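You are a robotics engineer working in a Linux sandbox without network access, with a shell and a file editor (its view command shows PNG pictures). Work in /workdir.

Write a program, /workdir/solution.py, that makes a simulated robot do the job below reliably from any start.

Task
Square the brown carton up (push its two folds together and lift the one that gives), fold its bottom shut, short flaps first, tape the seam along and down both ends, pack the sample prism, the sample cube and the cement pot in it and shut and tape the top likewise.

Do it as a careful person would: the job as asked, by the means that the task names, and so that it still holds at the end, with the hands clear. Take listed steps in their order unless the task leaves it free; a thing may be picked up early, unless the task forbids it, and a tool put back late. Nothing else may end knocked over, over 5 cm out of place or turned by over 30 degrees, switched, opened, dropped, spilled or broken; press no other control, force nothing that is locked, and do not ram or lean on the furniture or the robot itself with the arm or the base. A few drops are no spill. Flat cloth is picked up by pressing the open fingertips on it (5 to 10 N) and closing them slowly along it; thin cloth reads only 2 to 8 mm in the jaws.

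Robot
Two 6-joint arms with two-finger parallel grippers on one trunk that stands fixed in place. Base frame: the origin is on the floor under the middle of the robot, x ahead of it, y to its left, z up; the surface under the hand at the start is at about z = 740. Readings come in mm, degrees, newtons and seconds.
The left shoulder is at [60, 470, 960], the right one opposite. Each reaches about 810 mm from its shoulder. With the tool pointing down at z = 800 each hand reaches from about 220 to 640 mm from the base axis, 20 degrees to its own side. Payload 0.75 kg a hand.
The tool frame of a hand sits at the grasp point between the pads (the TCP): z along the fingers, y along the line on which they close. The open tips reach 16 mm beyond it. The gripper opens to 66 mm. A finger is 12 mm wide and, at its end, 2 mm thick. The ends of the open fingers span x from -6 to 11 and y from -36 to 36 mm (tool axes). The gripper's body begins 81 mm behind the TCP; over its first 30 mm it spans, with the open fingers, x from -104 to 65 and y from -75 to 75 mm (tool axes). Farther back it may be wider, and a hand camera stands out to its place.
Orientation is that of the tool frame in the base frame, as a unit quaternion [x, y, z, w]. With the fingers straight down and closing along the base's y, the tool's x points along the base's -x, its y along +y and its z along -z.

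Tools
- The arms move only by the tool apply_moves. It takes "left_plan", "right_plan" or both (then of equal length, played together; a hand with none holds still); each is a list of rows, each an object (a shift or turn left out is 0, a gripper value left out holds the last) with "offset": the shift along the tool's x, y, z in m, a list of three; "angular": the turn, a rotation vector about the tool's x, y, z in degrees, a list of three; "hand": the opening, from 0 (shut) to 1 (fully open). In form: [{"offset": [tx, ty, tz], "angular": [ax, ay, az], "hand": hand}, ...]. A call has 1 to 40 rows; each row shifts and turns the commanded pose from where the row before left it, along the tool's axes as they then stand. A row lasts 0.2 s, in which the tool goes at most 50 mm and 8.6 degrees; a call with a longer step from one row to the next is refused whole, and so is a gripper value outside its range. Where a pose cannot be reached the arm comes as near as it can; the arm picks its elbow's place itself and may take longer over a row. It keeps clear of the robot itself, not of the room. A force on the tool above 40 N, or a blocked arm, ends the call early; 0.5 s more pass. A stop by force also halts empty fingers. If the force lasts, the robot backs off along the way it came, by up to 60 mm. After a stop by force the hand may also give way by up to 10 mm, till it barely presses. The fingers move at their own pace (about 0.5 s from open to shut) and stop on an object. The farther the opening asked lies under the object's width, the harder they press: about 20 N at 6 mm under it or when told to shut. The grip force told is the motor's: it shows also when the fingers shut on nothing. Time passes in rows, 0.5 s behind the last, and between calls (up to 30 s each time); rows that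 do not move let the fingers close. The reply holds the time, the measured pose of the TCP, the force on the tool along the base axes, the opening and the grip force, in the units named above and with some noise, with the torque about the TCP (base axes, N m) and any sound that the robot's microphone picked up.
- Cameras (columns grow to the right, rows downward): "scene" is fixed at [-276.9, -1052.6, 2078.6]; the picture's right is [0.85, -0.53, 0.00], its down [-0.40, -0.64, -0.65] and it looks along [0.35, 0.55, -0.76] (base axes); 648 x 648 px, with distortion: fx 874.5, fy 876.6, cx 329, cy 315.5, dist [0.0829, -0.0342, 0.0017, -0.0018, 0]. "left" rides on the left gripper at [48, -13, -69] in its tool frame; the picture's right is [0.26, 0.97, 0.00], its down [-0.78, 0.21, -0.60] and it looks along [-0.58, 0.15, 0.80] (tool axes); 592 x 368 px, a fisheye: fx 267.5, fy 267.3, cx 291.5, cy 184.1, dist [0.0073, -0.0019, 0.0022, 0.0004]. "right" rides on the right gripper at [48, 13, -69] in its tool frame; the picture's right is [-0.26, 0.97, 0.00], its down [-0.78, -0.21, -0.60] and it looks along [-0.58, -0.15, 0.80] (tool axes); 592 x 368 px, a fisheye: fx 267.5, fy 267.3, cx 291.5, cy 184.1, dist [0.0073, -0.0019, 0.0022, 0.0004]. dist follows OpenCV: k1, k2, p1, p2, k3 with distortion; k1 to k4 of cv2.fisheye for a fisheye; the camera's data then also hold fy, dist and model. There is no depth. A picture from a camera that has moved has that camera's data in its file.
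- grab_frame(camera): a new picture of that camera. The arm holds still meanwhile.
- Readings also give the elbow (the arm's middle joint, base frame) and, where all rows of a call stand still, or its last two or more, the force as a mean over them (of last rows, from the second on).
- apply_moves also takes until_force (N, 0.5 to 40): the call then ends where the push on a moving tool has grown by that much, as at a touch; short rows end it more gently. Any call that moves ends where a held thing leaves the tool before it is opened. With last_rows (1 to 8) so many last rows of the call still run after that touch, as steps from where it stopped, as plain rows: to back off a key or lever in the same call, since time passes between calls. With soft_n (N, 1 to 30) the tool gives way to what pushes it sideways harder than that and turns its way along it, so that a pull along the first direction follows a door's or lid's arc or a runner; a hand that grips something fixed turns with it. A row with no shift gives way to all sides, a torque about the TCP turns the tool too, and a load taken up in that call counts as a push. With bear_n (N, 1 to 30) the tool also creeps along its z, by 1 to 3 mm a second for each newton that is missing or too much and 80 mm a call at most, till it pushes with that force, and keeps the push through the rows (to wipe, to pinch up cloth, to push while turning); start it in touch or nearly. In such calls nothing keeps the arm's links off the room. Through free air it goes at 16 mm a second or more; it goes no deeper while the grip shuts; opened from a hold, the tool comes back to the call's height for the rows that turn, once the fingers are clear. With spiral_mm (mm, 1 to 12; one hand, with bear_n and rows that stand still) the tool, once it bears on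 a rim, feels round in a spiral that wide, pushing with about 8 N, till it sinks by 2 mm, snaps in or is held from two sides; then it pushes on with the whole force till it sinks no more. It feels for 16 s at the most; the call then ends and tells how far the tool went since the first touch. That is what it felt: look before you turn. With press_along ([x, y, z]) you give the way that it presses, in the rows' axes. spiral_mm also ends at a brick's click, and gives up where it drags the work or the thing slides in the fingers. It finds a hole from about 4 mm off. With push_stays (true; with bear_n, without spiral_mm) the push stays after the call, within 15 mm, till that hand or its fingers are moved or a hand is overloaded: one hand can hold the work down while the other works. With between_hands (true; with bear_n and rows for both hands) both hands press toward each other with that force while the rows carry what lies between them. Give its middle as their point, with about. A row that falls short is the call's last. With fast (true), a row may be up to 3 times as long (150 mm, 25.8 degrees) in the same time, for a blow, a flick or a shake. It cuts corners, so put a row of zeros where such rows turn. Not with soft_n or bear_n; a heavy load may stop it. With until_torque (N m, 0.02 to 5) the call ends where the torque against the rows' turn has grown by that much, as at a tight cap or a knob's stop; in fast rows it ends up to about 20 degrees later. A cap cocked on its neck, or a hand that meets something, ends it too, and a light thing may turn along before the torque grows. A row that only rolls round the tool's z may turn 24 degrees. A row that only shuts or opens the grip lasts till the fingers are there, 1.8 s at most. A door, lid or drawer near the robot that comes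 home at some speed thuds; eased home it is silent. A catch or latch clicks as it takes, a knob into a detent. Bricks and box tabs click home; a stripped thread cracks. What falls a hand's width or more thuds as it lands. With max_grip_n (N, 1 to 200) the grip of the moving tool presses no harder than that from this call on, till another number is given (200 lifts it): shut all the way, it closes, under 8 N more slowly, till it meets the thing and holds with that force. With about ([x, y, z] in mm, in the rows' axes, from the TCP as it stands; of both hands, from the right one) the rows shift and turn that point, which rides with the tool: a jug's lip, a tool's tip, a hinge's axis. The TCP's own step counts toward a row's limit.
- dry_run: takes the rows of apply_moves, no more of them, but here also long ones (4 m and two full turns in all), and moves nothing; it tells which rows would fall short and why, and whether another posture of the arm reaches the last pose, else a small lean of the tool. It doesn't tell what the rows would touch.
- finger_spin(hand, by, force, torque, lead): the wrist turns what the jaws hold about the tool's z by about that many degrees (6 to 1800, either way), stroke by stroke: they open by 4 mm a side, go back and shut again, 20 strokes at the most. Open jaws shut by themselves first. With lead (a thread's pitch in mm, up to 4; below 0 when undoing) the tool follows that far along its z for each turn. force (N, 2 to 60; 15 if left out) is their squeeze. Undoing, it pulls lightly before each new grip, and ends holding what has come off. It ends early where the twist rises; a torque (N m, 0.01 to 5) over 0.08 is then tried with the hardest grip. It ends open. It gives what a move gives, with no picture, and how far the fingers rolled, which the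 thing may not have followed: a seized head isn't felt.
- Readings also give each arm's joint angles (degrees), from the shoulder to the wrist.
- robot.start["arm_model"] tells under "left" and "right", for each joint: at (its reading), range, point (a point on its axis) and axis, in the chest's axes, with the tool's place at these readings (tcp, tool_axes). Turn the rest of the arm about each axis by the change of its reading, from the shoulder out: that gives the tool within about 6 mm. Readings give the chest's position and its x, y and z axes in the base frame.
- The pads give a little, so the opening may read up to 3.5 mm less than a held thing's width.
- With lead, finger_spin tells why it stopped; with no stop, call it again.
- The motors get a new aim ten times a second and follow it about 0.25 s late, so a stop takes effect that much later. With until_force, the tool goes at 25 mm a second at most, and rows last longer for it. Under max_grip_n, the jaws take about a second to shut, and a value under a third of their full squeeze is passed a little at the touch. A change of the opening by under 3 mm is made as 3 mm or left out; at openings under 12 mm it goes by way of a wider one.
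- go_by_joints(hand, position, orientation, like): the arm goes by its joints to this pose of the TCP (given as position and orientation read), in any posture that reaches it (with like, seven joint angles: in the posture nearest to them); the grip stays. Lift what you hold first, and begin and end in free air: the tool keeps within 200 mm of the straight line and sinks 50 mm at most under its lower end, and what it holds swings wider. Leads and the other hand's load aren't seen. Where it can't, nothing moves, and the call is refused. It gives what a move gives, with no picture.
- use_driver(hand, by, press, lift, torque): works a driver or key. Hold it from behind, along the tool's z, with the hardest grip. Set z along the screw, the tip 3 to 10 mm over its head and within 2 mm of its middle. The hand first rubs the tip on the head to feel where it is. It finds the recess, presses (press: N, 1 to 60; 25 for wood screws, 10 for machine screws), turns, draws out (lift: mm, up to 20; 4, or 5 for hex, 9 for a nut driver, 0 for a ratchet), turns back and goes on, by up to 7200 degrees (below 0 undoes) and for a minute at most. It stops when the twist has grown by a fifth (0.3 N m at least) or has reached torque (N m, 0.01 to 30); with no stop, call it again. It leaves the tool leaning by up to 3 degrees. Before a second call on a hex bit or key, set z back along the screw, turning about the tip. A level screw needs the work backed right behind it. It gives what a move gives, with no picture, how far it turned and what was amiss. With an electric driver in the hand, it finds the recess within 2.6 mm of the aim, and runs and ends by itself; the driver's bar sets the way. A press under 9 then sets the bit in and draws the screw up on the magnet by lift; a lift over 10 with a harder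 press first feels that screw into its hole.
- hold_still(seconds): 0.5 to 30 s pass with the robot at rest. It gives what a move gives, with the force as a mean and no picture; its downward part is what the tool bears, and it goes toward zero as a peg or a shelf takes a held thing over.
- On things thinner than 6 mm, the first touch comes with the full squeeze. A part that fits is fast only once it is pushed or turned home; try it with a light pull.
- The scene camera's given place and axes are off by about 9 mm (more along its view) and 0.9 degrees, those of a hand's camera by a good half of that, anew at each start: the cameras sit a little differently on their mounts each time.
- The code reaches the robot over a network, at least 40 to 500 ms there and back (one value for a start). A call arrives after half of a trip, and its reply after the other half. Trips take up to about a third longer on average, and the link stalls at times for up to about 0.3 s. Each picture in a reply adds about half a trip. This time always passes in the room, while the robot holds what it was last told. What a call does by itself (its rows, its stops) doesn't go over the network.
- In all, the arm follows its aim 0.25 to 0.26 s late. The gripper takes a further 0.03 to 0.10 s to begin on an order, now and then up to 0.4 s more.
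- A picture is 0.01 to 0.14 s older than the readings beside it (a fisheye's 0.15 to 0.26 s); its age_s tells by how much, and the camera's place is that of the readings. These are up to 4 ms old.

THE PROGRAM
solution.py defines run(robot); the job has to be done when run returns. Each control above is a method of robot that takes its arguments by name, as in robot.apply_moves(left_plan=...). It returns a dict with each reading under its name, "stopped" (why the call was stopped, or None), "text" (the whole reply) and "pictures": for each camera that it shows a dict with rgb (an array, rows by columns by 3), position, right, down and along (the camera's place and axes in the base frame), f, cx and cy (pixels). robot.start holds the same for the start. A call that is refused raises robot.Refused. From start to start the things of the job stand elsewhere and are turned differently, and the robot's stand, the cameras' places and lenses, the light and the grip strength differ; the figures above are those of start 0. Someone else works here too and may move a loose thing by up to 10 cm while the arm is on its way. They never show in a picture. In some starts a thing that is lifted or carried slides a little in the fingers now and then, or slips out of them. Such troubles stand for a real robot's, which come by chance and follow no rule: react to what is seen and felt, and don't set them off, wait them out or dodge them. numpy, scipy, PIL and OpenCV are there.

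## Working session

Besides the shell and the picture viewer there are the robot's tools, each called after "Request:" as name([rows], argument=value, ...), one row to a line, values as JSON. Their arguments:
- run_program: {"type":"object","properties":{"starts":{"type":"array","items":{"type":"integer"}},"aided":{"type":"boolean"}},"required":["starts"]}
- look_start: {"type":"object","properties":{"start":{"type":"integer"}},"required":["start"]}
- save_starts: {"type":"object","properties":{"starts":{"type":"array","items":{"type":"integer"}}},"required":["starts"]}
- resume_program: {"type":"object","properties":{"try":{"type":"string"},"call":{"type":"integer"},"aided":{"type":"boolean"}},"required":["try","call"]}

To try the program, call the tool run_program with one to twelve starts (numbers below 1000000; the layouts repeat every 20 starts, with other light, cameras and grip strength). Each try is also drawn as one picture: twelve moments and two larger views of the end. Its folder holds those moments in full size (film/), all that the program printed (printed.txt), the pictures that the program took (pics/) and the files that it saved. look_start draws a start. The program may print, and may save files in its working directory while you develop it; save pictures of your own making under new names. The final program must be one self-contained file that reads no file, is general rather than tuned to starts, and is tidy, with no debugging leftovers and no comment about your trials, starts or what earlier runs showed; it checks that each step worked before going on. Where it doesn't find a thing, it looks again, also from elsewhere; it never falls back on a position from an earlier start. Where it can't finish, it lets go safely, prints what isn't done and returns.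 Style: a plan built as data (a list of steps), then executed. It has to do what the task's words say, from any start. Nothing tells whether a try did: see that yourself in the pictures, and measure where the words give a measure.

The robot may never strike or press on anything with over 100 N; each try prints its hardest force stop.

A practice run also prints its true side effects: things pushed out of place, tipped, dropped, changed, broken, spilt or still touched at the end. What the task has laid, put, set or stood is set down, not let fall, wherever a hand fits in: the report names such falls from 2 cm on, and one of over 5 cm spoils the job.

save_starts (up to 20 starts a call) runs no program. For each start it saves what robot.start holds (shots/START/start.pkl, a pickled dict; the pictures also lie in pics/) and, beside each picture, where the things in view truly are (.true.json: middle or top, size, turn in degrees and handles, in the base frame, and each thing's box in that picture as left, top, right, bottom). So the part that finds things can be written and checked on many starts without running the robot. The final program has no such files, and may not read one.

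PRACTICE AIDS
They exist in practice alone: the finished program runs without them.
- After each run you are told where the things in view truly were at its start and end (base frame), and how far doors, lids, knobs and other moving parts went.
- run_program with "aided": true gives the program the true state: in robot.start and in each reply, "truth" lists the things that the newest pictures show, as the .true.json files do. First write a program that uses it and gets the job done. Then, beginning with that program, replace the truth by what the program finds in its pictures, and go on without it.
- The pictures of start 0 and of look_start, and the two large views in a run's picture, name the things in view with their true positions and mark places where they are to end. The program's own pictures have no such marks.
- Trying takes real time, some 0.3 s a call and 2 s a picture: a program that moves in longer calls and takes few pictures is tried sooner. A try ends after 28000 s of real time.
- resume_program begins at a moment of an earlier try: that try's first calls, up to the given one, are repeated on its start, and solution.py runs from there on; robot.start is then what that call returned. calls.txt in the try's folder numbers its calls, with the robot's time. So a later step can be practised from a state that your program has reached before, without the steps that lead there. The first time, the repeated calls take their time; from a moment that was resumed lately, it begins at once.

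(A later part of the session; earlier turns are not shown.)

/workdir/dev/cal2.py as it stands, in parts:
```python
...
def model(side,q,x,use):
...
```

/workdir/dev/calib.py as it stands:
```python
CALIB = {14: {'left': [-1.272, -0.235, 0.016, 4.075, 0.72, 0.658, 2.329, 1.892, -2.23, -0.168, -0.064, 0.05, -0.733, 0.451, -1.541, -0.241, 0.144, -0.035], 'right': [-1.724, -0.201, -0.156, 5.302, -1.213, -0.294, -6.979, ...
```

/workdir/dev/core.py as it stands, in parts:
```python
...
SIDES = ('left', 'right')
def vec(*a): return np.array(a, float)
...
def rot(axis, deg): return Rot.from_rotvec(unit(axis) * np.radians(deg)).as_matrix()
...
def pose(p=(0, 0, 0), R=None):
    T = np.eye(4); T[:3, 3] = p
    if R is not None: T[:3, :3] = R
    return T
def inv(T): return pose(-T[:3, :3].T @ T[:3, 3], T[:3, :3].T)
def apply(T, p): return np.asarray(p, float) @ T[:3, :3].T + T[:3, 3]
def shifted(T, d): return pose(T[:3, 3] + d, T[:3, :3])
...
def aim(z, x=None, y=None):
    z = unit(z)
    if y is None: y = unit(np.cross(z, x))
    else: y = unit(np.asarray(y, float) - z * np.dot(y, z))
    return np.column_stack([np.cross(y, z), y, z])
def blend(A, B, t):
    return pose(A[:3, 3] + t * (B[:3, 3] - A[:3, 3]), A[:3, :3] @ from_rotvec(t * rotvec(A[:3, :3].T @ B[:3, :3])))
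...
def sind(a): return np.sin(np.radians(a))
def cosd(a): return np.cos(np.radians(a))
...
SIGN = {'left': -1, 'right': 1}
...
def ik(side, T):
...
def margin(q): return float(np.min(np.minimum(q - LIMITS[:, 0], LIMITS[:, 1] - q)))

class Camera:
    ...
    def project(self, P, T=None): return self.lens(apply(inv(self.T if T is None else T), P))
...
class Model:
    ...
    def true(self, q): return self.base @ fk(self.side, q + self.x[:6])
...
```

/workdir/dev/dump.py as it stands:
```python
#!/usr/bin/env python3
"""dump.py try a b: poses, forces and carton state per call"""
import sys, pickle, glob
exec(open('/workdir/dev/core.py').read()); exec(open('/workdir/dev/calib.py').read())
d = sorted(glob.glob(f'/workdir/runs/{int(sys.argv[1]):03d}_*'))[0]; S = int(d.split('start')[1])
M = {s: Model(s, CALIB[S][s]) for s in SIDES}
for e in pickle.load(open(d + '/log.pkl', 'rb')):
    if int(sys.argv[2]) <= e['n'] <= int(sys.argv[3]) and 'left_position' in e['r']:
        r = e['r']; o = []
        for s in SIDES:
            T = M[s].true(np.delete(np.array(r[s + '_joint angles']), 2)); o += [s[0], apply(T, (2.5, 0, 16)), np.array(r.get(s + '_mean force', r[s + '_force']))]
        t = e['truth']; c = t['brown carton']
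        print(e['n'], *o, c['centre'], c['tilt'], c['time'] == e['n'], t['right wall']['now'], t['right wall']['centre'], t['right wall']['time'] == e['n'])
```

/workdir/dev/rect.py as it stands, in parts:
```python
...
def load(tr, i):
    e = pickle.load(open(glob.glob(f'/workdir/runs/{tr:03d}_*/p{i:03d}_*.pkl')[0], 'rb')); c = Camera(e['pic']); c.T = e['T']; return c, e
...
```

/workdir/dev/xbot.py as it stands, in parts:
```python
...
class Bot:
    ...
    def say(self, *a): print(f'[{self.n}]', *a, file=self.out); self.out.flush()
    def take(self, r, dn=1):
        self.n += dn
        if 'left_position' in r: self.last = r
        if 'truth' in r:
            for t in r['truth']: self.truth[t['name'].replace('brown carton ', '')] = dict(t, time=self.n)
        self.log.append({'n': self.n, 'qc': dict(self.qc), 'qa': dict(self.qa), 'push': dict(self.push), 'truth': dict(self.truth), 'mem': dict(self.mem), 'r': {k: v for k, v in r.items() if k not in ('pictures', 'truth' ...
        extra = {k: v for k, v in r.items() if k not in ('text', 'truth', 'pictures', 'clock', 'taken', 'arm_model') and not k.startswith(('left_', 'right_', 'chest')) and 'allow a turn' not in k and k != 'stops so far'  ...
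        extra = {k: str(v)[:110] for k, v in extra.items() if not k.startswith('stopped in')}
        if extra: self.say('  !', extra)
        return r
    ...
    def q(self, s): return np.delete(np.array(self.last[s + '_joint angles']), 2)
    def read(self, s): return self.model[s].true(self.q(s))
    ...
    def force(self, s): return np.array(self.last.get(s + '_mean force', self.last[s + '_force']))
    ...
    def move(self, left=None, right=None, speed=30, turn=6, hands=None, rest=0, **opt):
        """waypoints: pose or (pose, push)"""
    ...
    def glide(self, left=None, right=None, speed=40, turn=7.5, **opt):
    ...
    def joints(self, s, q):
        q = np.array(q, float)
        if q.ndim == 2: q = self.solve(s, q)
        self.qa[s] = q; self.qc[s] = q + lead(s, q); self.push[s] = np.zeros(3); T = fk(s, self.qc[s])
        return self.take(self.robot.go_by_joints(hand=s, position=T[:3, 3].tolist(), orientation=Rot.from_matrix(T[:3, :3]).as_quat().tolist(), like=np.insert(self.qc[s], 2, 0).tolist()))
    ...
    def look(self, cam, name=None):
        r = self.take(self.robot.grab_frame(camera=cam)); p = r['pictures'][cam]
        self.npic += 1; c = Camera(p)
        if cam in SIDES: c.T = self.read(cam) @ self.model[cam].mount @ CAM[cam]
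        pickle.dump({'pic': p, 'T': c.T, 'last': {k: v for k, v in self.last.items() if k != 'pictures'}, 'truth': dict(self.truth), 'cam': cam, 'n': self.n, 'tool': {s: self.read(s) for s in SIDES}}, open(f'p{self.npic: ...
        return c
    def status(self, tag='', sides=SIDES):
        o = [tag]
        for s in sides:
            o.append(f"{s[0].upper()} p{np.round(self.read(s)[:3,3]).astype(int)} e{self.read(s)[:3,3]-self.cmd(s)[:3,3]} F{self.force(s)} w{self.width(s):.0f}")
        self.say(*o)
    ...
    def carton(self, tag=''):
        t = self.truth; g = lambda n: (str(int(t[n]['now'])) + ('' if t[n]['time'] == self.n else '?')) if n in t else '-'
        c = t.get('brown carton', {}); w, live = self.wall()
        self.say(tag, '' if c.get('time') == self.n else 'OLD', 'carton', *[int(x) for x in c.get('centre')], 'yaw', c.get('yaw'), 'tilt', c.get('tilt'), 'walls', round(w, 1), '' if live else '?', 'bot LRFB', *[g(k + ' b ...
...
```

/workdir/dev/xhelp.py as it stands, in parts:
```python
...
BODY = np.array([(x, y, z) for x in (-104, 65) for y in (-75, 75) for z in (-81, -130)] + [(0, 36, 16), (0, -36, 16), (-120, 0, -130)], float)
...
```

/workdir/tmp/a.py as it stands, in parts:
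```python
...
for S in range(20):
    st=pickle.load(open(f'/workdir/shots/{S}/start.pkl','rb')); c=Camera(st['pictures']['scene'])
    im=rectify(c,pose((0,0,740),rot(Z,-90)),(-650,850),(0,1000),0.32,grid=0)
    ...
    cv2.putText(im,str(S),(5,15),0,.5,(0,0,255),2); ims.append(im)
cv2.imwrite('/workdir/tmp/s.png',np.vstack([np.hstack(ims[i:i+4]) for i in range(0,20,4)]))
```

Request:
resume_program(try="runs/025_start14", call=19, aided=true)

```text
start 14: the program ran to its end; ended at 84 s after 12 calls; force stops 0; side effects: none; picture: runs/026_start14/film.png
truly, at the start (base frame, mm): brown carton middle [400.0, -165.0, 742.0], turned -90.0 degrees; sample prism middle [536.0, 168.0, 760.0], turned -50.0 degrees; brown carton inside top [350.0, -165.0, 828.0], turned -90.0 degrees; sample cube middle [318.0, 72.0, 765.0], turned -53.0 degrees; cement pot middle [417.0, 162.0, 763.0], turned 175.0 degrees; brown carton back wall middle [400.0, -335.0, 752.0], turned to 178.0 degrees (shut 90.0, open 0.0); brown carton right wall middle [400.0, -370.0, 745.0], turned to 2.0 degrees (shut 90.0, open 0.0); brown carton back top flap middle [499.0, -335.0, 752.0], turned to 0.0 degrees (shut 90.0, open 0.0); brown carton back bottom flap middle [301.0, -335.0, 752.0], turned to 0.0 degrees (shut 90.0, open 0.0); brown carton right top flap middle [495.0, -370.0, 745.0], turned to -0.0 degrees (shut 90.0, open 0.0); brown carton right bottom flap middle [305.0, -370.0, 745.0], turned to -0.0 degrees (shut 90.0, open 0.0); brown carton left wall middle [400.0, -130.0, 749.0], turned to 2.0 degrees (shut 90.0, open 0.0); brown carton front top flap middle [499.0, -165.0, 742.0], turned to 0.0 degrees (shut 90.0, open 0.0); brown carton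 front bottom flap middle [301.0, -165.0, 742.0], turned to 0.0 degrees (shut 90.0, open 0.0); brown carton left top flap middle [495.0, -130.0, 749.0], turned to 0.0 degrees (shut 90.0, open 0.0); brown carton left bottom flap middle [305.0, -130.0, 749.0], turned to 0.0 degrees (shut 90.0, open 0.0)
truly, at the end (base frame, mm): brown carton middle [401.0, -171.0, 742.0], turned -90.0 degrees; sample prism middle [536.0, 168.0, 760.0], turned -50.0 degrees; brown carton inside top [351.0, -171.0, 828.0], turned -90.0 degrees; sample cube middle [318.0, 72.0, 765.0], turned -53.0 degrees; cement pot middle [417.0, 162.0, 763.0], turned 175.0 degrees; brown carton right wall middle [401.0, -310.0, 827.0], turned to 78.3 degrees (shut 90.0, open 0.0); brown carton right top flap middle [496.0, -310.0, 826.0], turned to -0.0 degrees (shut 90.0, open 0.0); brown carton right bottom flap middle [306.0, -310.0, 826.0], turned to -0.0 degrees (shut 90.0, open 0.0); brown carton back wall middle [401.0, -205.0, 912.0], turned to 101.7 degrees (shut 90.0, open 0.0); brown carton left wall middle [401.0, -66.0, 827.0], turned to 78.3 degrees (shut 90.0, open 0.0); brown carton back top flap middle [499.0, -205.0, 912.0], turned to 0.0 degrees (shut 90.0, open 0.0); brown carton back bottom flap middle [302.0, -205.0, 912.0], turned to 0.0 degrees (shut 90.0, open 0.0); brown carton left top flap middle [496.0, -66.0, 827.0], turned to 0.0 degrees (shut 90.0, open 0.0); brown carton left bottom flap middle [306.0, -66.0, 827.0], turned to 0.0 degrees (shut 90.0, open 0.0); blue tape gun middle [414.0, -606.0, 769.0], turned 10.0 degrees; brown carton front top flap middle [499.0, -171.0, 742.0], turned to 0.1 degrees (shut 90.0, open 0.0)
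truly, parts that move: brown carton back wall turns from 90 (shut) to 0 (open) degrees: 178 at the start, 45 to 178 on the way, 101.7 at the end; brown carton right wall turns from 90 (shut) to 0 (open) degrees: 2 at the start, 2 to 135 on the way, 78.3 at the end; brown carton back top flap turns from 90 (shut) to 0 (open) degrees: 0 at the start, 0 to 0 on the way, 0 at the end; brown carton back bottom flap turns from 90 (shut) to 0 (open) degrees: 0 at the start, 0 to 0 on the way, 0 at the end; brown carton right top flap turns from 90 (shut) to 0 (open) degrees: -0 at the start, -0 to -0 on the way, -0 at the end; brown carton right bottom flap turns from 90 (shut) to 0 (open) degrees: -0 at the start, -0 to -0 on the way, -0 at the end; brown carton left wall turns from 90 (shut) to 0 (open) degrees: 2 at the start, 2 to 135 on the way, 78.3 at the end; brown carton front top flap turns from 90 (shut) to 0 (open) degrees: 0 at the start, 0 to 0.1 on the way, 0.1 at the end
```

```bash
cd /workdir && dev/lg
```

```text
[20] 135 R p[ 401 -172  882] e[-1.4 -0.1  2.6] F[-3.2 -3.   7.4] w0
[20]   carton 400 -167 742 yaw -91.0 tilt 0 walls 135.0  bot LRFB 0 0 0 0 top 0 0 0 0
[21]  R p[ 404 -191  895] e[ 1.5  3.1 -5. ] F[4.5 4.1 0.3] w0
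[21] back th125  carton 400 -170 742 yaw -90.0 tilt 0 walls 128.4  bot LRFB 0 0 0 0 top 0 0 0 0
[22]  R p[ 403 -219  912] e[ 0.5  1.6 -3. ] F[4.4 2.8 1.4] w0
[22] back th115  carton 400 -170 742 yaw -90.0 tilt 0 walls 117.5  bot LRFB 0 0 0 0 top 0 0 0 0
[23]  R p[ 403 -246  923] e[ 0.2  3.3 -2.3] F[3.4 2.7 1.2] w0
[23] back th105  carton 400 -170 742 yaw -90.0 tilt 0 walls 107.8  bot LRFB 0 0 0 0 top 0 0 0 0
[24]  R p[ 403 -276  929] e[ 0.3  3.1 -1.3] F[3.3 1.6 2.3] w0
[24] back th95  carton 400 -171 742 yaw -90.0 tilt 0 walls 97.7  bot LRFB 0 0 0 0 top 0 0 0 0
[25]  R p[ 404 -308  929] e[ 1.4  1.4 -0.4] F[2.9 0.9 2.2] w0
[25] back th85  carton 400 -171 742 yaw -90.0 tilt 0 walls 87.1  bot LRFB 0 0 0 0 top 0 0 0 0
[26]  R p[ 405 -340  925] e[ 2.3 -0.5  1.1] F[1.2 0.8 1. ] w0
[26] back th75  carton 401 -171 742 yaw -90.0 tilt 0 walls 78.3  bot LRFB 0 0 0 0 top 0 0 0 0
[27]  R p[ 405 -367  917] e[2.4 1.2 3.1] F[0.5 0.3 1.4] w0
[27] back th65  carton 401 -171 742 yaw -90.0 tilt 0 walls 78.3  bot LRFB 0 0 0? 0 top 0 0 0 0
[28]   carton 401 -171 742 yaw -90.0 tilt 0 walls 78.3  bot LRFB 0 0 0? 0 top 0 0 0 0
[30]   carton 401 -171 742 yaw -90.0 tilt 0 walls 78.3  bot LRFB 0 0 0? 0 top 0 0 0 0
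[31]   carton 401 -171 742 yaw -90.0 tilt 0 walls 78.3  bot LRFB 0 0 0? 0 top 0 0 0 0
```

```bash
cd /workdir
cat >> dev/xhelp.py <<'EOF'
def boxtruth(b, up):
    """box frame from the truth: x along the long walls (to the right wall), z to the top flaps"""
    t = b.truth; P = lambda k: np.array(t[k]['centre'], float)
    return {k: (t[k]['centre'], t[k]['time'] == b.n) for k in t if 'wall' in k or k == 'brown carton'}
def pinch(B, side, az, tilt, at=(0, 0), half=124, roll=0):
    """B: x = pinch axis to the right, z up at the start"""
    s = SIGN[side]; out = rot(X, az) @ Z
    z = -s * X * cosd(tilt) - out * sind(tilt)
    R = aim(z, x=-out) @ rot(Z, roll)
    return B @ pose(vec(s * half, *at) - R @ vec(2.5, 0, 16), R)
EOF
cat > dev/x16.py <<'EOF'
START = 14
def main(b):
    B0 = pose((401, -171 - 17, 829), rot(Z, -90)); a = B0[:3, 0]
    H = lambda B, s, d=0: pinch(B, s, 45, 40, (0, 15), 124 + d)
    b.glide(left=shifted(H(B0, 'left', 40), 120*Z), right=shifted(H(B0, 'right', 40), 120*Z), hands={'left': 1, 'right': 1})
    b.say(b.qa)
    b.move(left=H(B0, 'left', 25), right=H(B0, 'right', 25), rest=1)
    b.move(left=(H(B0, 'left'), 8*a), right=(H(B0, 'right'), -8*a), rest=2, speed=8); b.status('pinch'); b.carton(); b.look('scene')
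    B1 = pose((385, -135, 740 + 141.5), rot(Z, -120) @ rot(X, -90))
    path = [shifted(B0, 50*Z)] + [pose(blend(B0, B1, t)[:3, 3] * (1, 1, 0) + (0, 0, 740 + z), rot(Z, -90 - 30*t) @ rot(X, -90*t)) for t, z in ((.25, 180), (.5, 195), (.75, 190), (1, 175))] + [shifted(B1, 10*Z), shifted(B1, -3*Z)]
    for B in path:
        a = B[:3, 0]
        b.move(left=(H(B, 'left'), 8*a), right=(H(B, 'right'), -8*a), speed=15, turn=4); b.status(); b.carton()
    b.say(b.qa); b.look('scene')
    b.move(left=H(B1, 'left', 20), right=H(B1, 'right', 20), speed=10, rest=1); b.carton()
    b.move(left=shifted(H(B1, 'left', 70), 200*Z), right=shifted(H(B1, 'right', 70), 200*Z)); b.look('scene'); b.carton(); b.say(boxtruth(b, 0))
EOF
dev/go x16.py 26 28
```

```text
runs/026_start14 call 28
Traceback (most recent call last):
  File "<string>", line 266, in run
  File "<string>", line 331, in main
  File "<string>", line 216, in move
RuntimeError: left jump [ 58.6  32.2  97.  -12.9 -12.6 -45.6] [ 56.9  31.3  95.4 -43.4  -9.9 -13.9]
```

```bash
cd /workdir && cat dev/geo.py | head -60; ls tmp | head -50; python3 -c "
import json,glob
for S in range(20):
    T={}
    for f in glob.glob(f'shots/{S}/pics/*.true.json'):
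        d=json.load(open(f)); 
        for t in (d if isinstance(d,list) else d.get('things',d)): T[t['name']]=t
    print(S, *[(k[-6:], [int(x) for x in T[k]['centre'][:2]], int(T[k].get('yaw',0))) if k in T else None for k in ('brown carton','blue tape gun','sample prism','sample cube','cement pot')])
print([k for k in T if 'carton' not in k])
"
```

```text
import glob
exec(open('/workdir/dev/core.py').read())
np.set_printoptions(precision=2, suppress=True, linewidth=200)
fr=[]; seen=set()
def add(T):
    d={}
    for n,t in T.items():
        if not any(k in n for k in ('flap','wall','carton','inside')): continue
        if 'flap' in n and abs(t['now'])>0.15: continue
        for k in ('centre','pivot','top'):
            if k in t and not (k=='pivot' and 'flap' not in n and False): d[n.replace('brown carton ','')+' '+k]=np.array(t[k])
    key=str(d.get('brown carton centre'))
    if 'brown carton centre' in d and len(d)>12 and key not in seen: seen.add(key); fr.append((d,T['brown carton']))
for r in (8,9):
    for e in pickle.load(open(glob.glob(f'/workdir/runs/{r:03d}_*')[0]+'/log.pkl','rb')): add({n:t for n,t in e['truth'].items() if t['time']==e['n']})
nt=len(fr)
for s in range(20): add({t['name']:t for t in json.load(open(f'/workdir/shots/{s}/pics/000_scene.true.json'))['things']})
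loc={}
for d,c in fr[nt:]:
    C=pose(c['centre'],rot(Z,c['yaw']))
    for k,p in d.items(): loc.setdefault(k,[]).append(apply(inv(C),p))
M={k:np.mean(v,0) for k,v in loc.items()}
for it in range(10):
    loc={}
    for i,(d,c) in enumerate(fr):
        ks=[k for k in d if k in M]; A=np.array([M[k] for k in ks]); B=np.array([d[k] for k in ks])
        R=Rot.align_vectors(B-B.mean(0),A-A.mean(0))[0].as_matrix(); T=pose(B.mean(0)-R@A.mean(0),R)
        for k in d:
            p=apply(inv(T),d[k]); loc.setdefault(k,[]).append((p,i<nt and c['tilt']>0))
    M={k:np.r_[np.mean([p[:2] for p,_ in v],0),np.mean([p[2] for p,t in v if t] or [v[0][0][2]])] for k,v in loc.items()}
o=M['brown carton centre']
for k in sorted(M): print(k,M[k]-o,sum(t for _,t in loc[k]))
a.png
a.py
b.png
log.pkl
log.txt
m0.png
m1.png
m2.png
m3.png
m4.png
s.png
s1.png
0 ('carton', [299, -120], -108) None (' prism', [467, 183], -58) ('e cube', [293, 56], 89) ('nt pot', [257, 182], 11)
1 ('carton', [403, -170], -65) None (' prism', [548, 182], 73) ('e cube', [441, 40], 98) ('nt pot', [378, 191], 21)
2 ('carton', [282, -102], -107) None (' prism', [474, 245], 47) ('e cube', [303, 107], -111) ('nt pot', [248, 230], 139)
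3 ('carton', [285, -77], -86) None (' prism', [542, 85], -36) ('e cube', [298, 110], -45) ('nt pot', [366, 203], 167)
4 ('carton', [393, -97], -65) None (' prism', [533, 240], 53) ('e cube', [423, 108], 70) ('nt pot', [389, 239], 21)
5 ('carton', [286, -157], -66) ('pe gun', [441, -536], 9) (' prism', [571, 40], -162) ('e cube', [393, 43], 62) ('nt pot', [323, 146], -66)
6 ('carton', [404, -76], -120) None (' prism', [505, 213], 64) ('e cube', [389, 176], -130) ('nt pot', [250, 143], 170)
7 ('carton', [307, -143], -81) None (' prism', [466, 32], -65) ('e cube', [611, 36], -141) ('nt pot', [461, 192], -106)
8 ('carton', [321, -219], -96) None (' prism', [458, 96], -113) ('e cube', [349, 70], 178) ('nt pot', [292, 173], 91)
9 ('carton', [359, -145], -55) None (' prism', [501, 235], -130) ('e cube', [297, 252], -109) ('nt pot', [487, 65], 34)
10 ('carton', [376, -222], -83) ('pe gun', [548, -618], 30) (' prism', [555, 40], -159) ('e cube', [316, 174], -27) ('nt pot', [314, 5], 93)
11 ('carton', [428, -152], -99) None (' prism', [659, 99], 51) ('e cube', [403, 93], 10) ('nt pot', [538, 189], 44)
12 ('carton', [264, -231], -101) None (' prism', [405, 203], 169) ('e cube', [340, -43], -169) ('nt pot', [319, 97], 141)
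13 ('carton', [447, -94], -108) None (' prism', [496, 125], -152) ('e cube', [267, 158], -87) ('nt pot', [379, 236], 70)
14 ('carton', [400, -165], -90) None (' prism', [536, 168], -50) ('e cube', [318, 72], -53) ('nt pot', [417, 162], 175)
15 ('carton', [361, -83], -91) None (' prism', [458, 196], -2) ('e cube', [271, 109], 8) ('nt pot', [365, 288], 68)
16 ('carton', [400, -115], -90) None (' prism', [582, 134], -57) ('e cube', [466, 58], -169) ('nt pot', [341, 141], 51)
17 ('carton', [347, -151], -71) None (' prism', [434, 267], -100) ('e cube', [364, 112], -90) ('nt pot', [582, 156], -134)
18 ('carton', [385, -118], -106) ('pe gun', [496, -628], 29) (' prism', [539, 69], -104) ('e cube', [418, 73], -10) ('nt pot', [347, 185], 173)
19 None ('pe gun', [426, -657], 5) (' prism', [418, -19], 159) ('e cube', [592, 47], 9) ('nt pot', [469, 83], -14)
['sample prism', 'sample cube', 'cement pot', 'blue tape gun']
```

```bash
cd /workdir && cat > tmp/top.py <<'EOF'
exec(open('/workdir/dev/core.py').read())
ims=[]
for S in range(20):
    st=pickle.load(open(f'/workdir/shots/{S}/start.pkl','rb')); c=Camera(st['pictures']['scene'])
    k=3.6; xs=np.arange(900,0,-k); ys=np.arange(500,-850,-k)
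    G=np.stack(np.meshgrid(xs,ys,indexing='ij'),-1); P=np.concatenate([G,np.full(G.shape[:2]+(1,),740.)],-1)
    uv=c.project(P).astype(np.float32); im=cv2.remap(c.rgb[:,:,::-1].copy(),uv[...,0],uv[...,1],cv2.INTER_AREA)
    px=lambda x,y:(int((500-y)/k),int((900-x)/k))
    for x in (200,400,600): cv2.line(im,px(x,500),px(x,-850),(255,255,0),1)
    for y in (200,0,-200,-400): cv2.line(im,px(0,y),px(900,y),(255,255,0) if y else (0,255,255),1)
    cv2.putText(im,str(S),(3,16),0,.6,(0,255,255),2); ims.append(im)
cv2.imwrite('/workdir/tmp/s.png',np.vstack([np.hstack(ims[i:i+5]) for i in range(0,20,5)]))
EOF
python3 tmp/top.py
```

```text
(no output)
```

View /workdir/tmp/s.png

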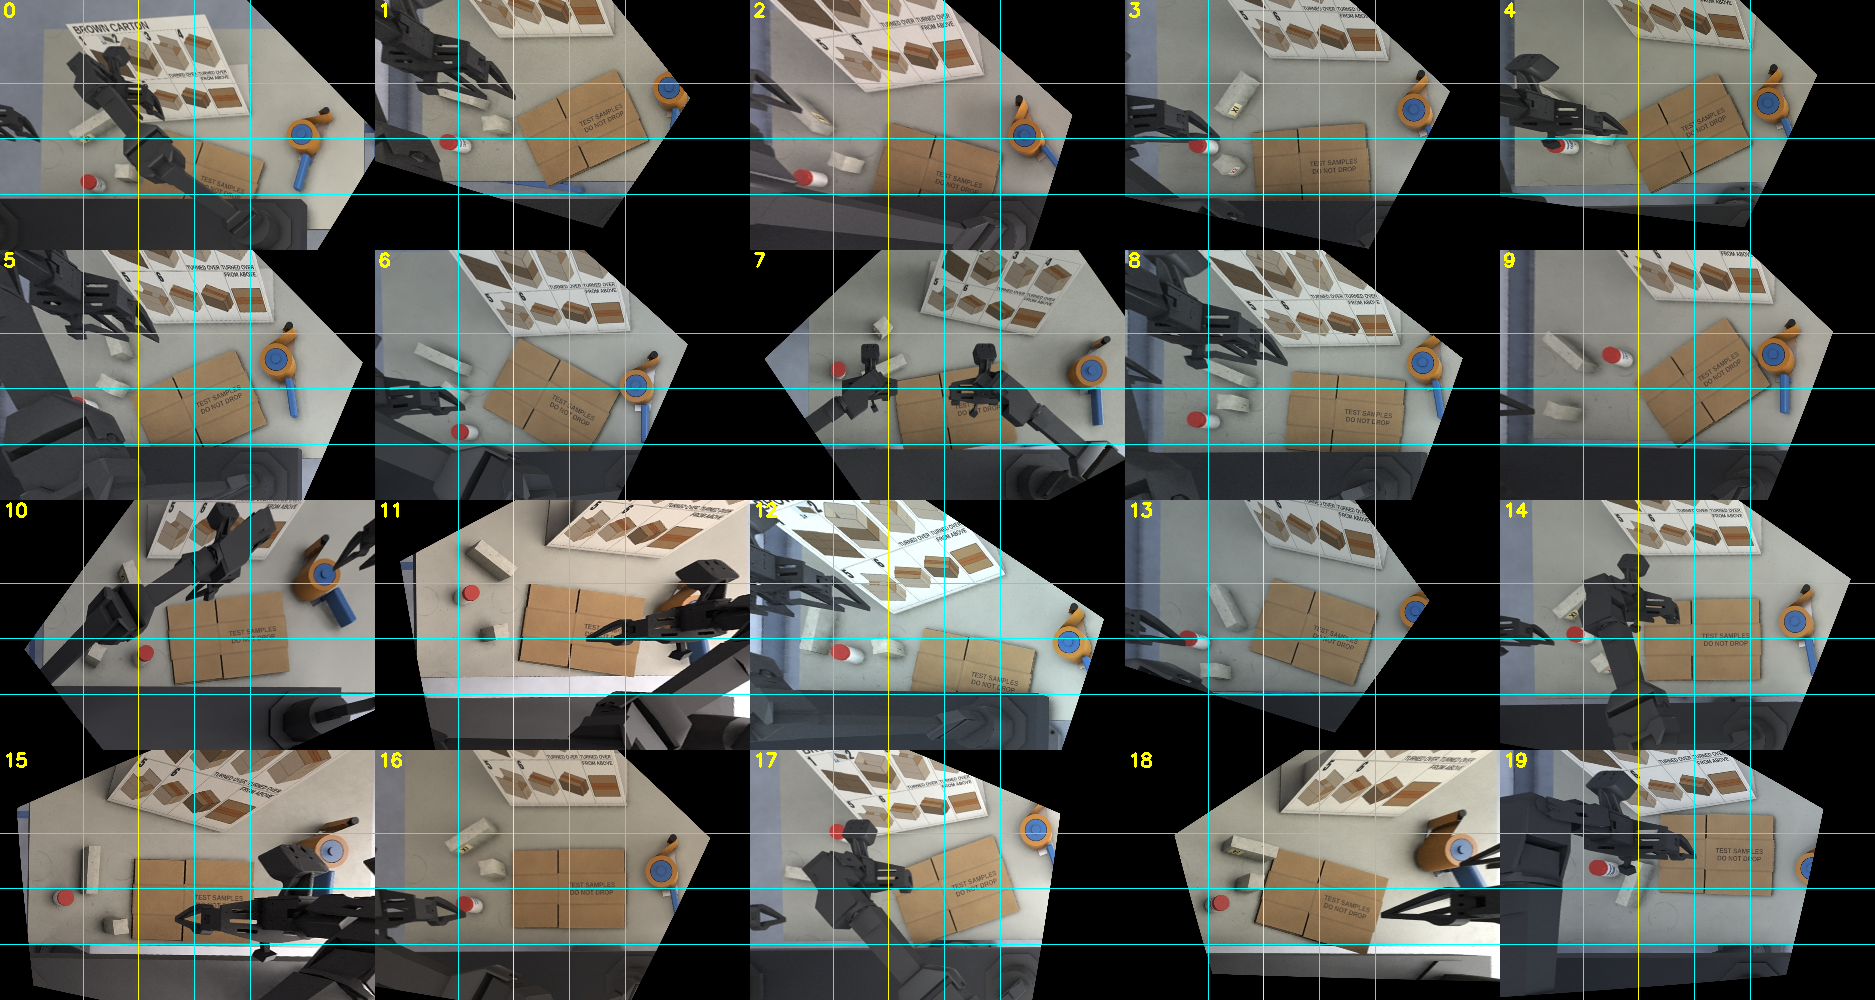

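```bash
cd /workdir && cat > tmp/a.py <<'EOF'
for f in ('core','calib','xhelp'): exec(open(f'/workdir/dev/{f}.py').read())
B0 = pose((401, -188, 829), rot(Z, -90))
for yaw1, p1 in ((-120,(385,-135)),(-90,(385,-135)),(-120,(350,-60))):
  B1 = pose((*p1, 881.5), rot(Z, yaw1) @ rot(X, -90))
  path = [B0, shifted(B0, 50*Z)] + [pose(blend(B0, B1, t)[:3, 3] * (1, 1, 0) + (0, 0, 740 + z), rot(Z, -90 + (yaw1+90)*t) @ rot(X, -90*t)) for t, z in ((.25, 180), (.5, 195), (.75, 190), (1, 175))] + [B1]
  path=[blend(a,c,t) for a,c in zip(path,path[1:]) for t in (0,.33,.66)]+[B1]
  for s in SIDES:
    res=[]
    for tilt in (10,20,30,40,50):
      for az in (0,15,30,45,60):
        for roll in (0,180):
          for k in (0,1):
            Ts=[pinch(B,s,az,tilt,(0,15),roll=roll) for B in path]; qs=[ik(s,T) for T in Ts]
            if not all(qs): continue
            Q=np.degrees(np.unwrap(np.radians([q[k] for q in qs]),axis=0))
            m=min(margin(q) for q in Q); sg=np.abs(Q[:,4]).min(); low=min(apply(T,BODY)[:,2].min() for T in Ts[:1]); low=apply(Ts[0],BODY[:8])[:,2].min()-740
            if m>5: res.append((round(min(m,sg)),tilt,az,roll,k,round(low),Q[0].astype(int).tolist(),Q[-1].astype(int).tolist()))
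    print(yaw1,p1,s); [print('  ',r) for r in sorted([r for r in res if r[5]>25],reverse=True)[:4]]
EOF
python3 tmp/a.py
```

```text
-120 (385, -135) left
-120 (385, -135) right
   (41, 40, 15, 180, 0, 66, [-1, 17, 130, 74, 53, 21], [1, 28, 129, 79, 83, 100])
   (40, 40, 30, 180, 0, 50, [-1, 16, 137, 91, 50, -4], [3, 20, 132, 78, 74, 93])
   (40, 30, 15, 180, 0, 42, [-5, 23, 128, 78, 63, 14], [1, 27, 137, 90, 82, 92])
   (38, 50, 30, 180, 0, 72, [3, 9, 140, 93, 38, 0], [4, 21, 125, 68, 76, 102])
-90 (385, -135) left
   (25, 20, 45, 0, 1, 33, [49, 44, 97, -39, -43, -22], [35, 45, 85, -87, -65, 98])
   (24, 20, 60, 0, 1, 26, [50, 45, 98, -29, -47, -44], [36, 41, 89, -86, -59, 83])
   (23, 30, 45, 0, 1, 47, [52, 40, 98, -27, -30, -30], [35, 46, 76, -101, -68, 110])
   (22, 30, 60, 0, 1, 36, [54, 42, 100, -13, -39, -55], [36, 41, 82, -102, -59, 97])
-90 (385, -135) right
   (34, 40, 45, 180, 0, 37, [-2, 18, 143, 108, 55, -33], [5, 33, 98, 53, 88, 95])
   (31, 50, 45, 180, 0, 55, [4, 12, 147, 121, 44, -36], [8, 34, 91, 45, 91, 100])
   (30, 40, 60, 180, 0, 29, [-2, 24, 147, 120, 66, -58], [6, 26, 105, 54, 78, 83])
   (30, 30, 30, 180, 0, 29, [-5, 23, 133, 88, 62, -8], [3, 38, 100, 62, 94, 101])
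-120 (350, -60) left
   (10, 20, 60, 0, 1, 26, [50, 45, 98, -29, -47, -44], [28, 60, 51, -110, -93, 97])
   (5, 30, 60, 0, 1, 36, [54, 42, 100, -13, -39, -55], [30, 62, 40, -118, -97, 104])
   (5, 10, 30, 0, 1, 28, [45, 49, 91, -52, -53, 0], [27, 64, 51, -99, -97, 123])
-120 (350, -60) right
   (43, 40, 15, 180, 0, 66, [-1, 17, 130, 74, 53, 21], [17, 26, 134, 94, 78, 97])
   (42, 50, 15, 180, 0, 90, [3, 11, 131, 67, 42, 33], [17, 28, 126, 83, 80, 105])
   (40, 40, 30, 180, 0, 50, [-1, 16, 137, 91, 50, -4], [19, 19, 137, 94, 67, 91])
   (38, 50, 30, 180, 0, 72, [3, 9, 140, 93, 38, 0], [19, 19, 129, 80, 69, 102])
```

```bash
cd /workdir && cat >> dev/xhelp.py <<'EOF'
def config(b, s, T, k):
    q = ik(s, inv(b.model[s].base) @ T)[k] - b.model[s].x[:6]
    return q
EOF
cat > dev/x16.py <<'EOF'
START = 14
def main(b):
    B0 = pose((401, -171 - 20, 829), rot(Z, -90)); a = B0[:3, 0]
    H = lambda B, s, d=0: pinch(B, s, 45, 30, (0, 15), 124 + d) if s == 'left' else pinch(B, s, 35, 40, (0, 15), 124 + d, 180)
    b.joints('left', config(b, 'left', shifted(H(B0, 'left', 40), 120*Z), 1))
    b.glide(right=config(b, 'right', shifted(H(B0, 'right', 60), 120*Z), 0))
    b.move(left=H(B0, 'left', 25), right=H(B0, 'right', 25), rest=1, hands={'left': 1, 'right': 1})
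    b.move(left=(H(B0, 'left'), 8*a), right=(H(B0, 'right'), -8*a), rest=2, speed=8); b.status('pinch'); b.carton(); b.look('scene')
    B1 = pose((370, -105, 740 + 141.5), rot(Z, -90) @ rot(X, -90))
    path = [shifted(B0, 50*Z)] + [pose(blend(B0, B1, t)[:3, 3] * (1, 1, 0) + (0, 0, 740 + z), rot(Z, -90) @ rot(X, -90*t)) for t, z in ((.25, 180), (.5, 195), (.75, 190), (1, 175))] + [shifted(B1, 10*Z), shifted(B1, -3*Z)]
    for B in path:
        a = B[:3, 0]
        b.move(left=(H(B, 'left'), 8*a), right=(H(B, 'right'), -8*a), speed=15, turn=4); b.status(); b.carton()
    b.say(b.qa); b.look('scene')
    b.move(left=H(B1, 'left', 20), right=H(B1, 'right', 20), speed=10, rest=1); b.carton()
    b.move(left=shifted(H(B1, 'left', 70), 100*Z), right=shifted(H(B1, 'right', 70), 100*Z)); b.look('scene'); b.carton(); b.say(boxtruth(b, 0))
EOF
dev/go x16.py 26 28
```

```text
runs/026_start14 call 28
```

Request:
resume_program(try="runs/026_start14", call=28, aided=true)

```text
start 14: the program ran to its end; ended at 71 s after 16 calls; force stops 1, the hardest at 44 N; side effects: none; picture: runs/027_start14/film.png
truly, at the start (base frame, mm): brown carton middle [400.0, -165.0, 742.0], turned -90.0 degrees; sample prism middle [536.0, 168.0, 760.0], turned -50.0 degrees; brown carton inside top [350.0, -165.0, 828.0], turned -90.0 degrees; sample cube middle [318.0, 72.0, 765.0], turned -53.0 degrees; cement pot middle [417.0, 162.0, 763.0], turned 175.0 degrees; brown carton back wall middle [400.0, -335.0, 752.0], turned to 178.0 degrees (shut 90.0, open 0.0); brown carton right wall middle [400.0, -370.0, 745.0], turned to 2.0 degrees (shut 90.0, open 0.0); brown carton back top flap middle [499.0, -335.0, 752.0], turned to 0.0 degrees (shut 90.0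, open 0.0); brown carton back bottom flap middle [301.0, -335.0, 752.0], turned to 0.0 degrees (shut 90.0, open 0.0); brown carton right top flap middle [495.0, -370.0, 745.0], turned to -0.0 degrees (shut 90.0, open 0.0); brown carton right bottom flap middle [305.0, -370.0, 745.0], turned to -0.0 degrees (shut 90.0, open 0.0); brown carton left wall middle [400.0, -130.0, 749.0], turned to 2.0 degrees (shut 90.0, open 0.0); brown carton front top flap middle [499.0, -165.0, 742.0], turned to 0.0 degrees (shut 90.0, open 0.0); brown carton front bottom flap middle [301.0, -165.0, 742.0], turned to 0.0 degrees (shut 90.0, open 0.0); brown carton left top flap middle [495.0, -130.0, 749.0], turned to 0.0 degrees (shut 90.0, open 0.0); brown carton left bottom flap middle [305.0, -130.0, 749.0], turned to 0.0 degrees (shut 90.0, open 0.0)
truly, at the end (base frame, mm): sample prism middle [536.0, 168.0, 760.0], turned -50.0 degrees; brown carton inside top [293.0, -26.0, 828.0], turned -81.0 degrees; sample cube middle [307.0, 125.0, 765.0], turned -81.0 degrees; cement pot middle [417.0, 162.0, 763.0], turned 175.0 degrees; brown carton left top flap middle [426.0, 56.0, 804.0], turned to 0.0 degrees (shut 90.0, open 0.0); brown carton back wall middle [361.0, -139.0, 864.0], turned to 136.0 degrees (shut 90.0, open 0.0); brown carton left wall middle [332.0, 41.0, 804.0], turned to 44.0 degrees (shut 90.0, open 0.0); brown carton right wall middle [370.0, -199.0, 801.0], turned to 44.0 degrees (shut 90.0, open 0.0); brown carton back top flap middle [458.0, -123.0, 864.0], turned to 0.1 degrees (shut 90.0, open 0.0); brown carton right top flap middle [464.0, -184.0, 801.0], turned to -0.0 degrees (shut 90.0, open 0.0); brown carton back bottom flap middle [263.0,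 -155.0, 864.0], turned to 0.1 degrees (shut 90.0, open 0.0); brown carton right bottom flap middle [276.0, -213.0, 802.0], turned to 0.7 degrees (shut 90.0, open 0.0); brown carton left bottom flap middle [239.0, 25.0, 803.0], turned to 1.5 degrees (shut 90.0, open 0.0); brown carton front bottom flap middle [244.0, -34.0, 742.0], turned to 0.3 degrees (shut 90.0, open 0.0); blue tape gun middle [414.0, -606.0, 769.0], turned 10.0 degrees; leaflet middle [799.0, -250.0, 873.0], turned -90.0 degrees
truly, parts that move: brown carton back wall turns from 90 (shut) to 0 (open) degrees: 178 at the start, 45 to 178 on the way, 136 at the end; brown carton right wall turns from 90 (shut) to 0 (open) degrees: 2 at the start, 2 to 135 on the way, 44 at the end; brown carton back top flap turns from 90 (shut) to 0 (open) degrees: 0 at the start, 0 to 0.1 on the way, 0.1 at the end; brown carton back bottom flap turns from 90 (shut) to 0 (open) degrees: 0 at the start, 0 to 0.1 on the way, 0.1 at the end; brown carton right top flap turns from 90 (shut) to 0 (open) degrees: -0 at the start, -0 to -0 on the way, -0 at the end; brown carton right bottom flap turns from 90 (shut) to 0 (open) degrees: -0 at the start, -0 to 0.7 on the way, 0.7 at the end; brown carton left wall turns from 90 (shut) to 0 (open) degrees: 2 at the start, 2 to 135 on the way, 44 at the end; brown carton front top flap turns from 90 (shut) to 0 (open) degrees: 0 at the start, 0 to 1.2 on the way, 1.2 at the end
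```

```bash
cd /workdir && dev/lg
```

```text
[32] pinch L p[374 -68 857] e[-20.2 -13.7   6.1] F[-2.3  5.5  1.9] w66 R p[ 393 -318  853] e[-3.3 10.7  2.2] F[ 2.2 -2.4 -1.3] w66
[32]   carton 419 -168 779 yaw -78.0 tilt 18 walls 58.4  bot LRFB 0 0 0 0 top 0 0 0 0
[34]  L p[373 -68 890] e[-20.6 -13.6 -10.8] F[ 0.6  0.5 -2.6] w66 R p[ 388 -317  896] e[-7.8 11.7 -4.5] F[ 0.8 -2.6 -3.6] w66
[34]   carton 415 -162 783 yaw -80.0 tilt 20 walls 57.1  bot LRFB 0 0 0 0 top 0 0 0 0
[35]  L p[375 -45 929] e[-20.2 -12.5 -14.7] F[ 0.2  1.5 -3.2] w66 R p[ 391 -296  938] e[-5.8 11.6 -4. ] F[ 0.5 -1.7 -3.6] w66
[35]   carton 401 -128 778 yaw -85.0 tilt 17 walls 57.7  bot LRFB 0 0 0 0 top 0 0 0 0
[36]  L p[376 -26 946] e[-20.5 -14.7  -9.6] F[ 0.5  0.  -2.3] w66 R p[ 389 -270  958] e[-8.1 16.3  4.1] F[-3.9  0.2  0. ] w66
[36]   carton 391 -91 742 yaw -89.0 tilt 0 walls 69.3  bot LRFB 0 0 0 0 top 0 0 0 0
[37]  L p[376  -5 949] e[-19.3 -14.9   4.1] F[-3.3  2.8  0.2] w66 R p[ 389 -249  946] e[-7.6 15.5  3.1] F[-3.   0.1  0.7] w66
[37]   carton 391 -91 742 yaw -89.0 tilt 0 walls 69.3  bot LRFB 0 0 0 0 top 0 0 0 0
[38]  L p[375  16 925] e[-17.  -15.6   3.3] F[-4.   2.4  0.1] w66 R p[ 398 -238  949] e[ 6.1  5.  29.5] F[-5.3 -9.4 29.2] w62
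[38]   carton 392 -90 742 yaw -90.0 tilt 0 walls 71.4  bot LRFB 0 0 0 0 top 0 0 0 0
[39]   ! {'stopped': 'stopped in row 2 (right hand): the force on the tool passed its limit at 44 N (the readings are from after the'}
[39]  L p[375  16 910] e[-17.4 -15.5  11.7] F[ 0.2 -0.2 -3.4] w66 R p[ 401 -240  950] e[1.8 0.9 6.2] F[-0.7 -0.5 -0.8] w61
[39]   carton 393 -89 742 yaw -90.0 tilt 0 walls 69.7  bot LRFB 0 0 0 0 top 0 0 1 0
[40]  L p[375  16 911] e[-17.  -16.   25.5] F[0.1 0.5 2.2] w66 R p[ 389 -226  896] e[-2.9 16.8 13. ] F[ 0.8 -0.3  1.1] w61
[40]   carton 341 -18 742 yaw -81.0 tilt 0 walls 39.2  bot LRFB 1 0 0 0 top 0 0 1 0
[40] {'left': array([  35. ,   42.4,   86. , -104.3,  -69.3,  104.5]), 'right': array([ 11.8,  38. ,  95.2,  52.2,  92.8, 104.1])}
[42]  OLD carton 341 -18 742 yaw -81.0 tilt 0 walls 38.9  bot LRFB 1 0 0 0 top 0 0 1? 0
[44]  OLD carton 341 -18 742 yaw -81.0 tilt 0 walls 43.9  bot LRFB 1 0 0 0 top 0 0 1? 0
[44] {'brown carton': ([341.0, -18.0, 742.0], False), 'back wall': ([361.0, -139.0, 864.0], True), 'right wall': ([370.0, -199.0, 801.0], True), 'left wall': ([332.0, 41.0, 804.0], True)}
```

```bash
cd /workdir && python3 dev/show.py 27 1 2 x1.4; python3 dev/dump.py 27 29 33
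```

```text
29 l [403.5 -27.9 969.7] [ 1.1 -0.3  0.9] r [ 399.1 -389.2  956. ] [ 0.8  0.6 -2.3] [401.0, -171.0, 742.0] 0 True 78.3 [401.0, -310.0, 827.0] True
30 l [402.7 -27.5 968.5] [-0.4 -0.1  1. ] r [ 402.3 -375.4  963.6] [ 2.9 -1.5  0.1] [401.0, -171.0, 742.0] 0 True 78.3 [401.0, -310.0, 827.0] True
31 l [401.4 -38.4 843.2] [-1.4  2.7  2. ] r [ 404.8 -342.8  848.8] [ 1.8 -0.2  1.2] [401.0, -171.0, 742.0] 0 True 78.3 [401.0, -310.0, 827.0] True
32 l [380.4 -81.  850.3] [-2.3  5.5  1.9] r [ 397.3 -304.1  846.3] [ 2.2 -2.4 -1.3] [419.0, -168.0, 779.0] 18 True 58.4 [446.0, -300.0, 901.0] True
```

View /workdir/tmp/s.png

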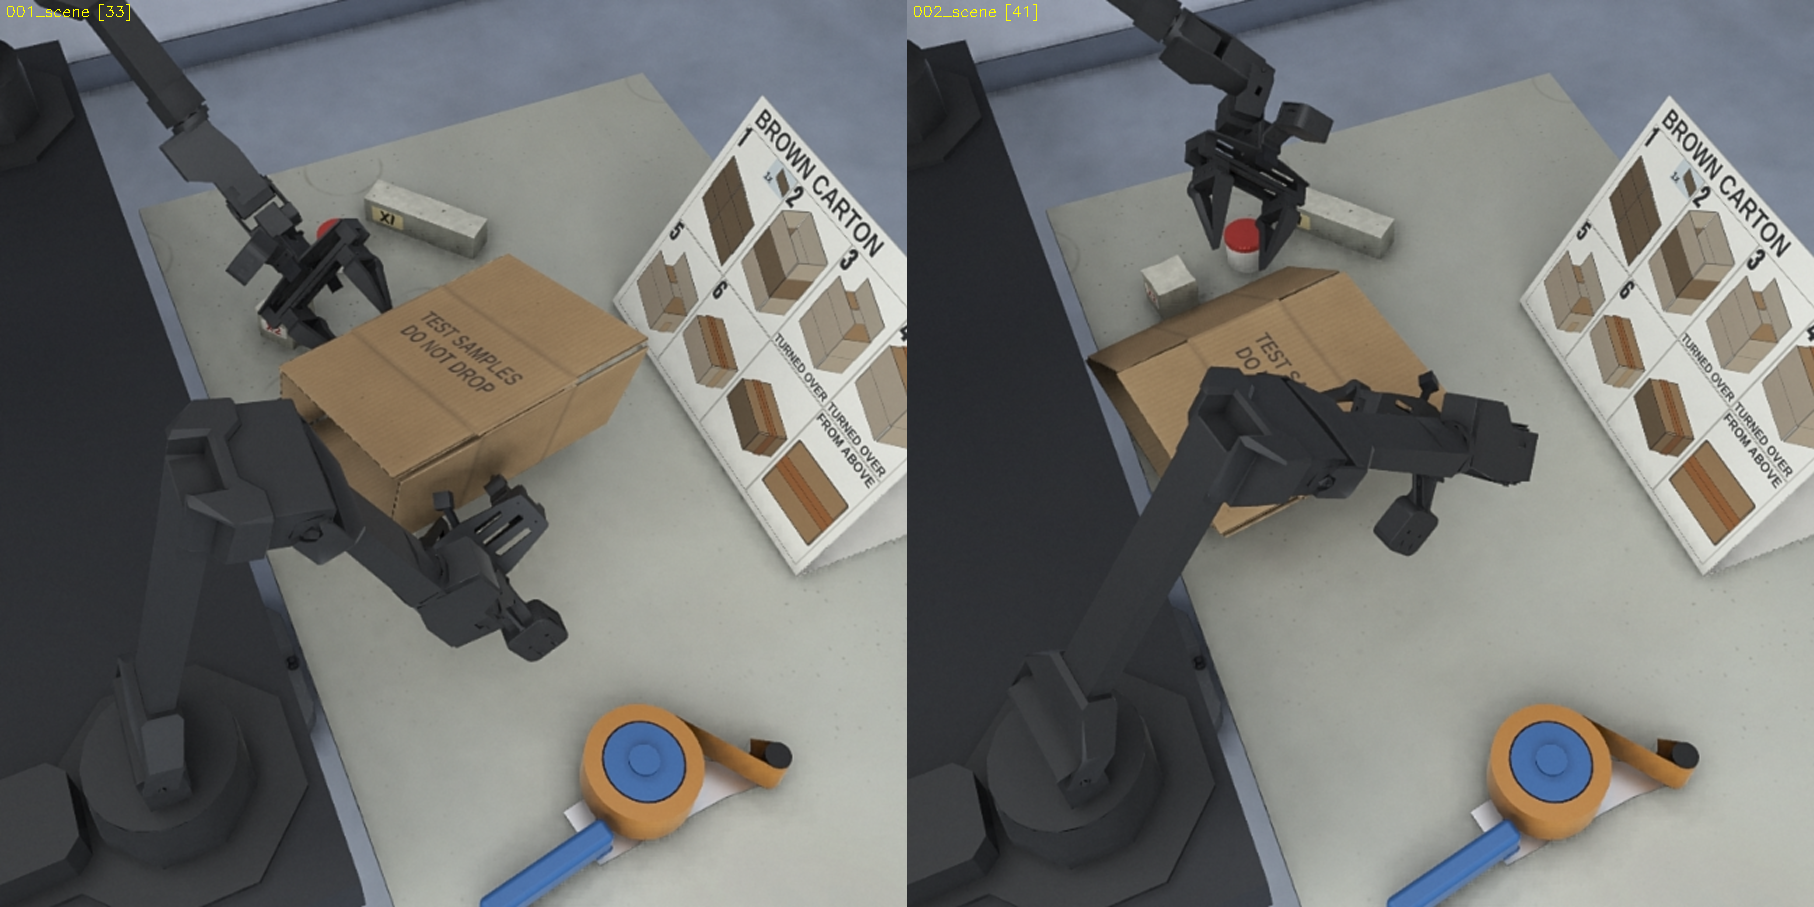

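```bash
cd /workdir && cat > dev/x17.py <<'EOF'
START = 14
def main(b):
    B0 = pose((401, -171 - 20, 829), rot(Z, -90)); a = B0[:3, 0]
    H = lambda B, s, d=0: pinch(B, s, 45, 30, (0, 15), 124 + d) if s == 'left' else pinch(B, s, 35, 40, (0, 15), 124 + d, 180)
    b.look('scene')
    def rep(tag):
        b.carton(tag); t = b.truth
        b.say('     ', *[f"{s[0]} {apply(b.read(s), (2.5, 34, 16))} {apply(b.read(s), (2.5, -34, 16))} F{b.force(s)}" for s in SIDES], t['right wall']['centre'], t['left wall']['centre'])
    for d in (14, 9, 5, 2, 0):
        b.move(left=H(B0, 'left', d), right=H(B0, 'right', d), rest=1); rep(d)
    for f in (1, 2, 3, 4, 5, 6, 8):
        b.move(left=(H(B0, 'left'), f*a), right=(H(B0, 'right'), -f*a), rest=2, speed=8); rep(f'f{f}')
        if f in (2, 4): b.look('right'); b.look('left')
EOF
dev/go x17.py 27 31
```

```text
runs/027_start14 call 31
```

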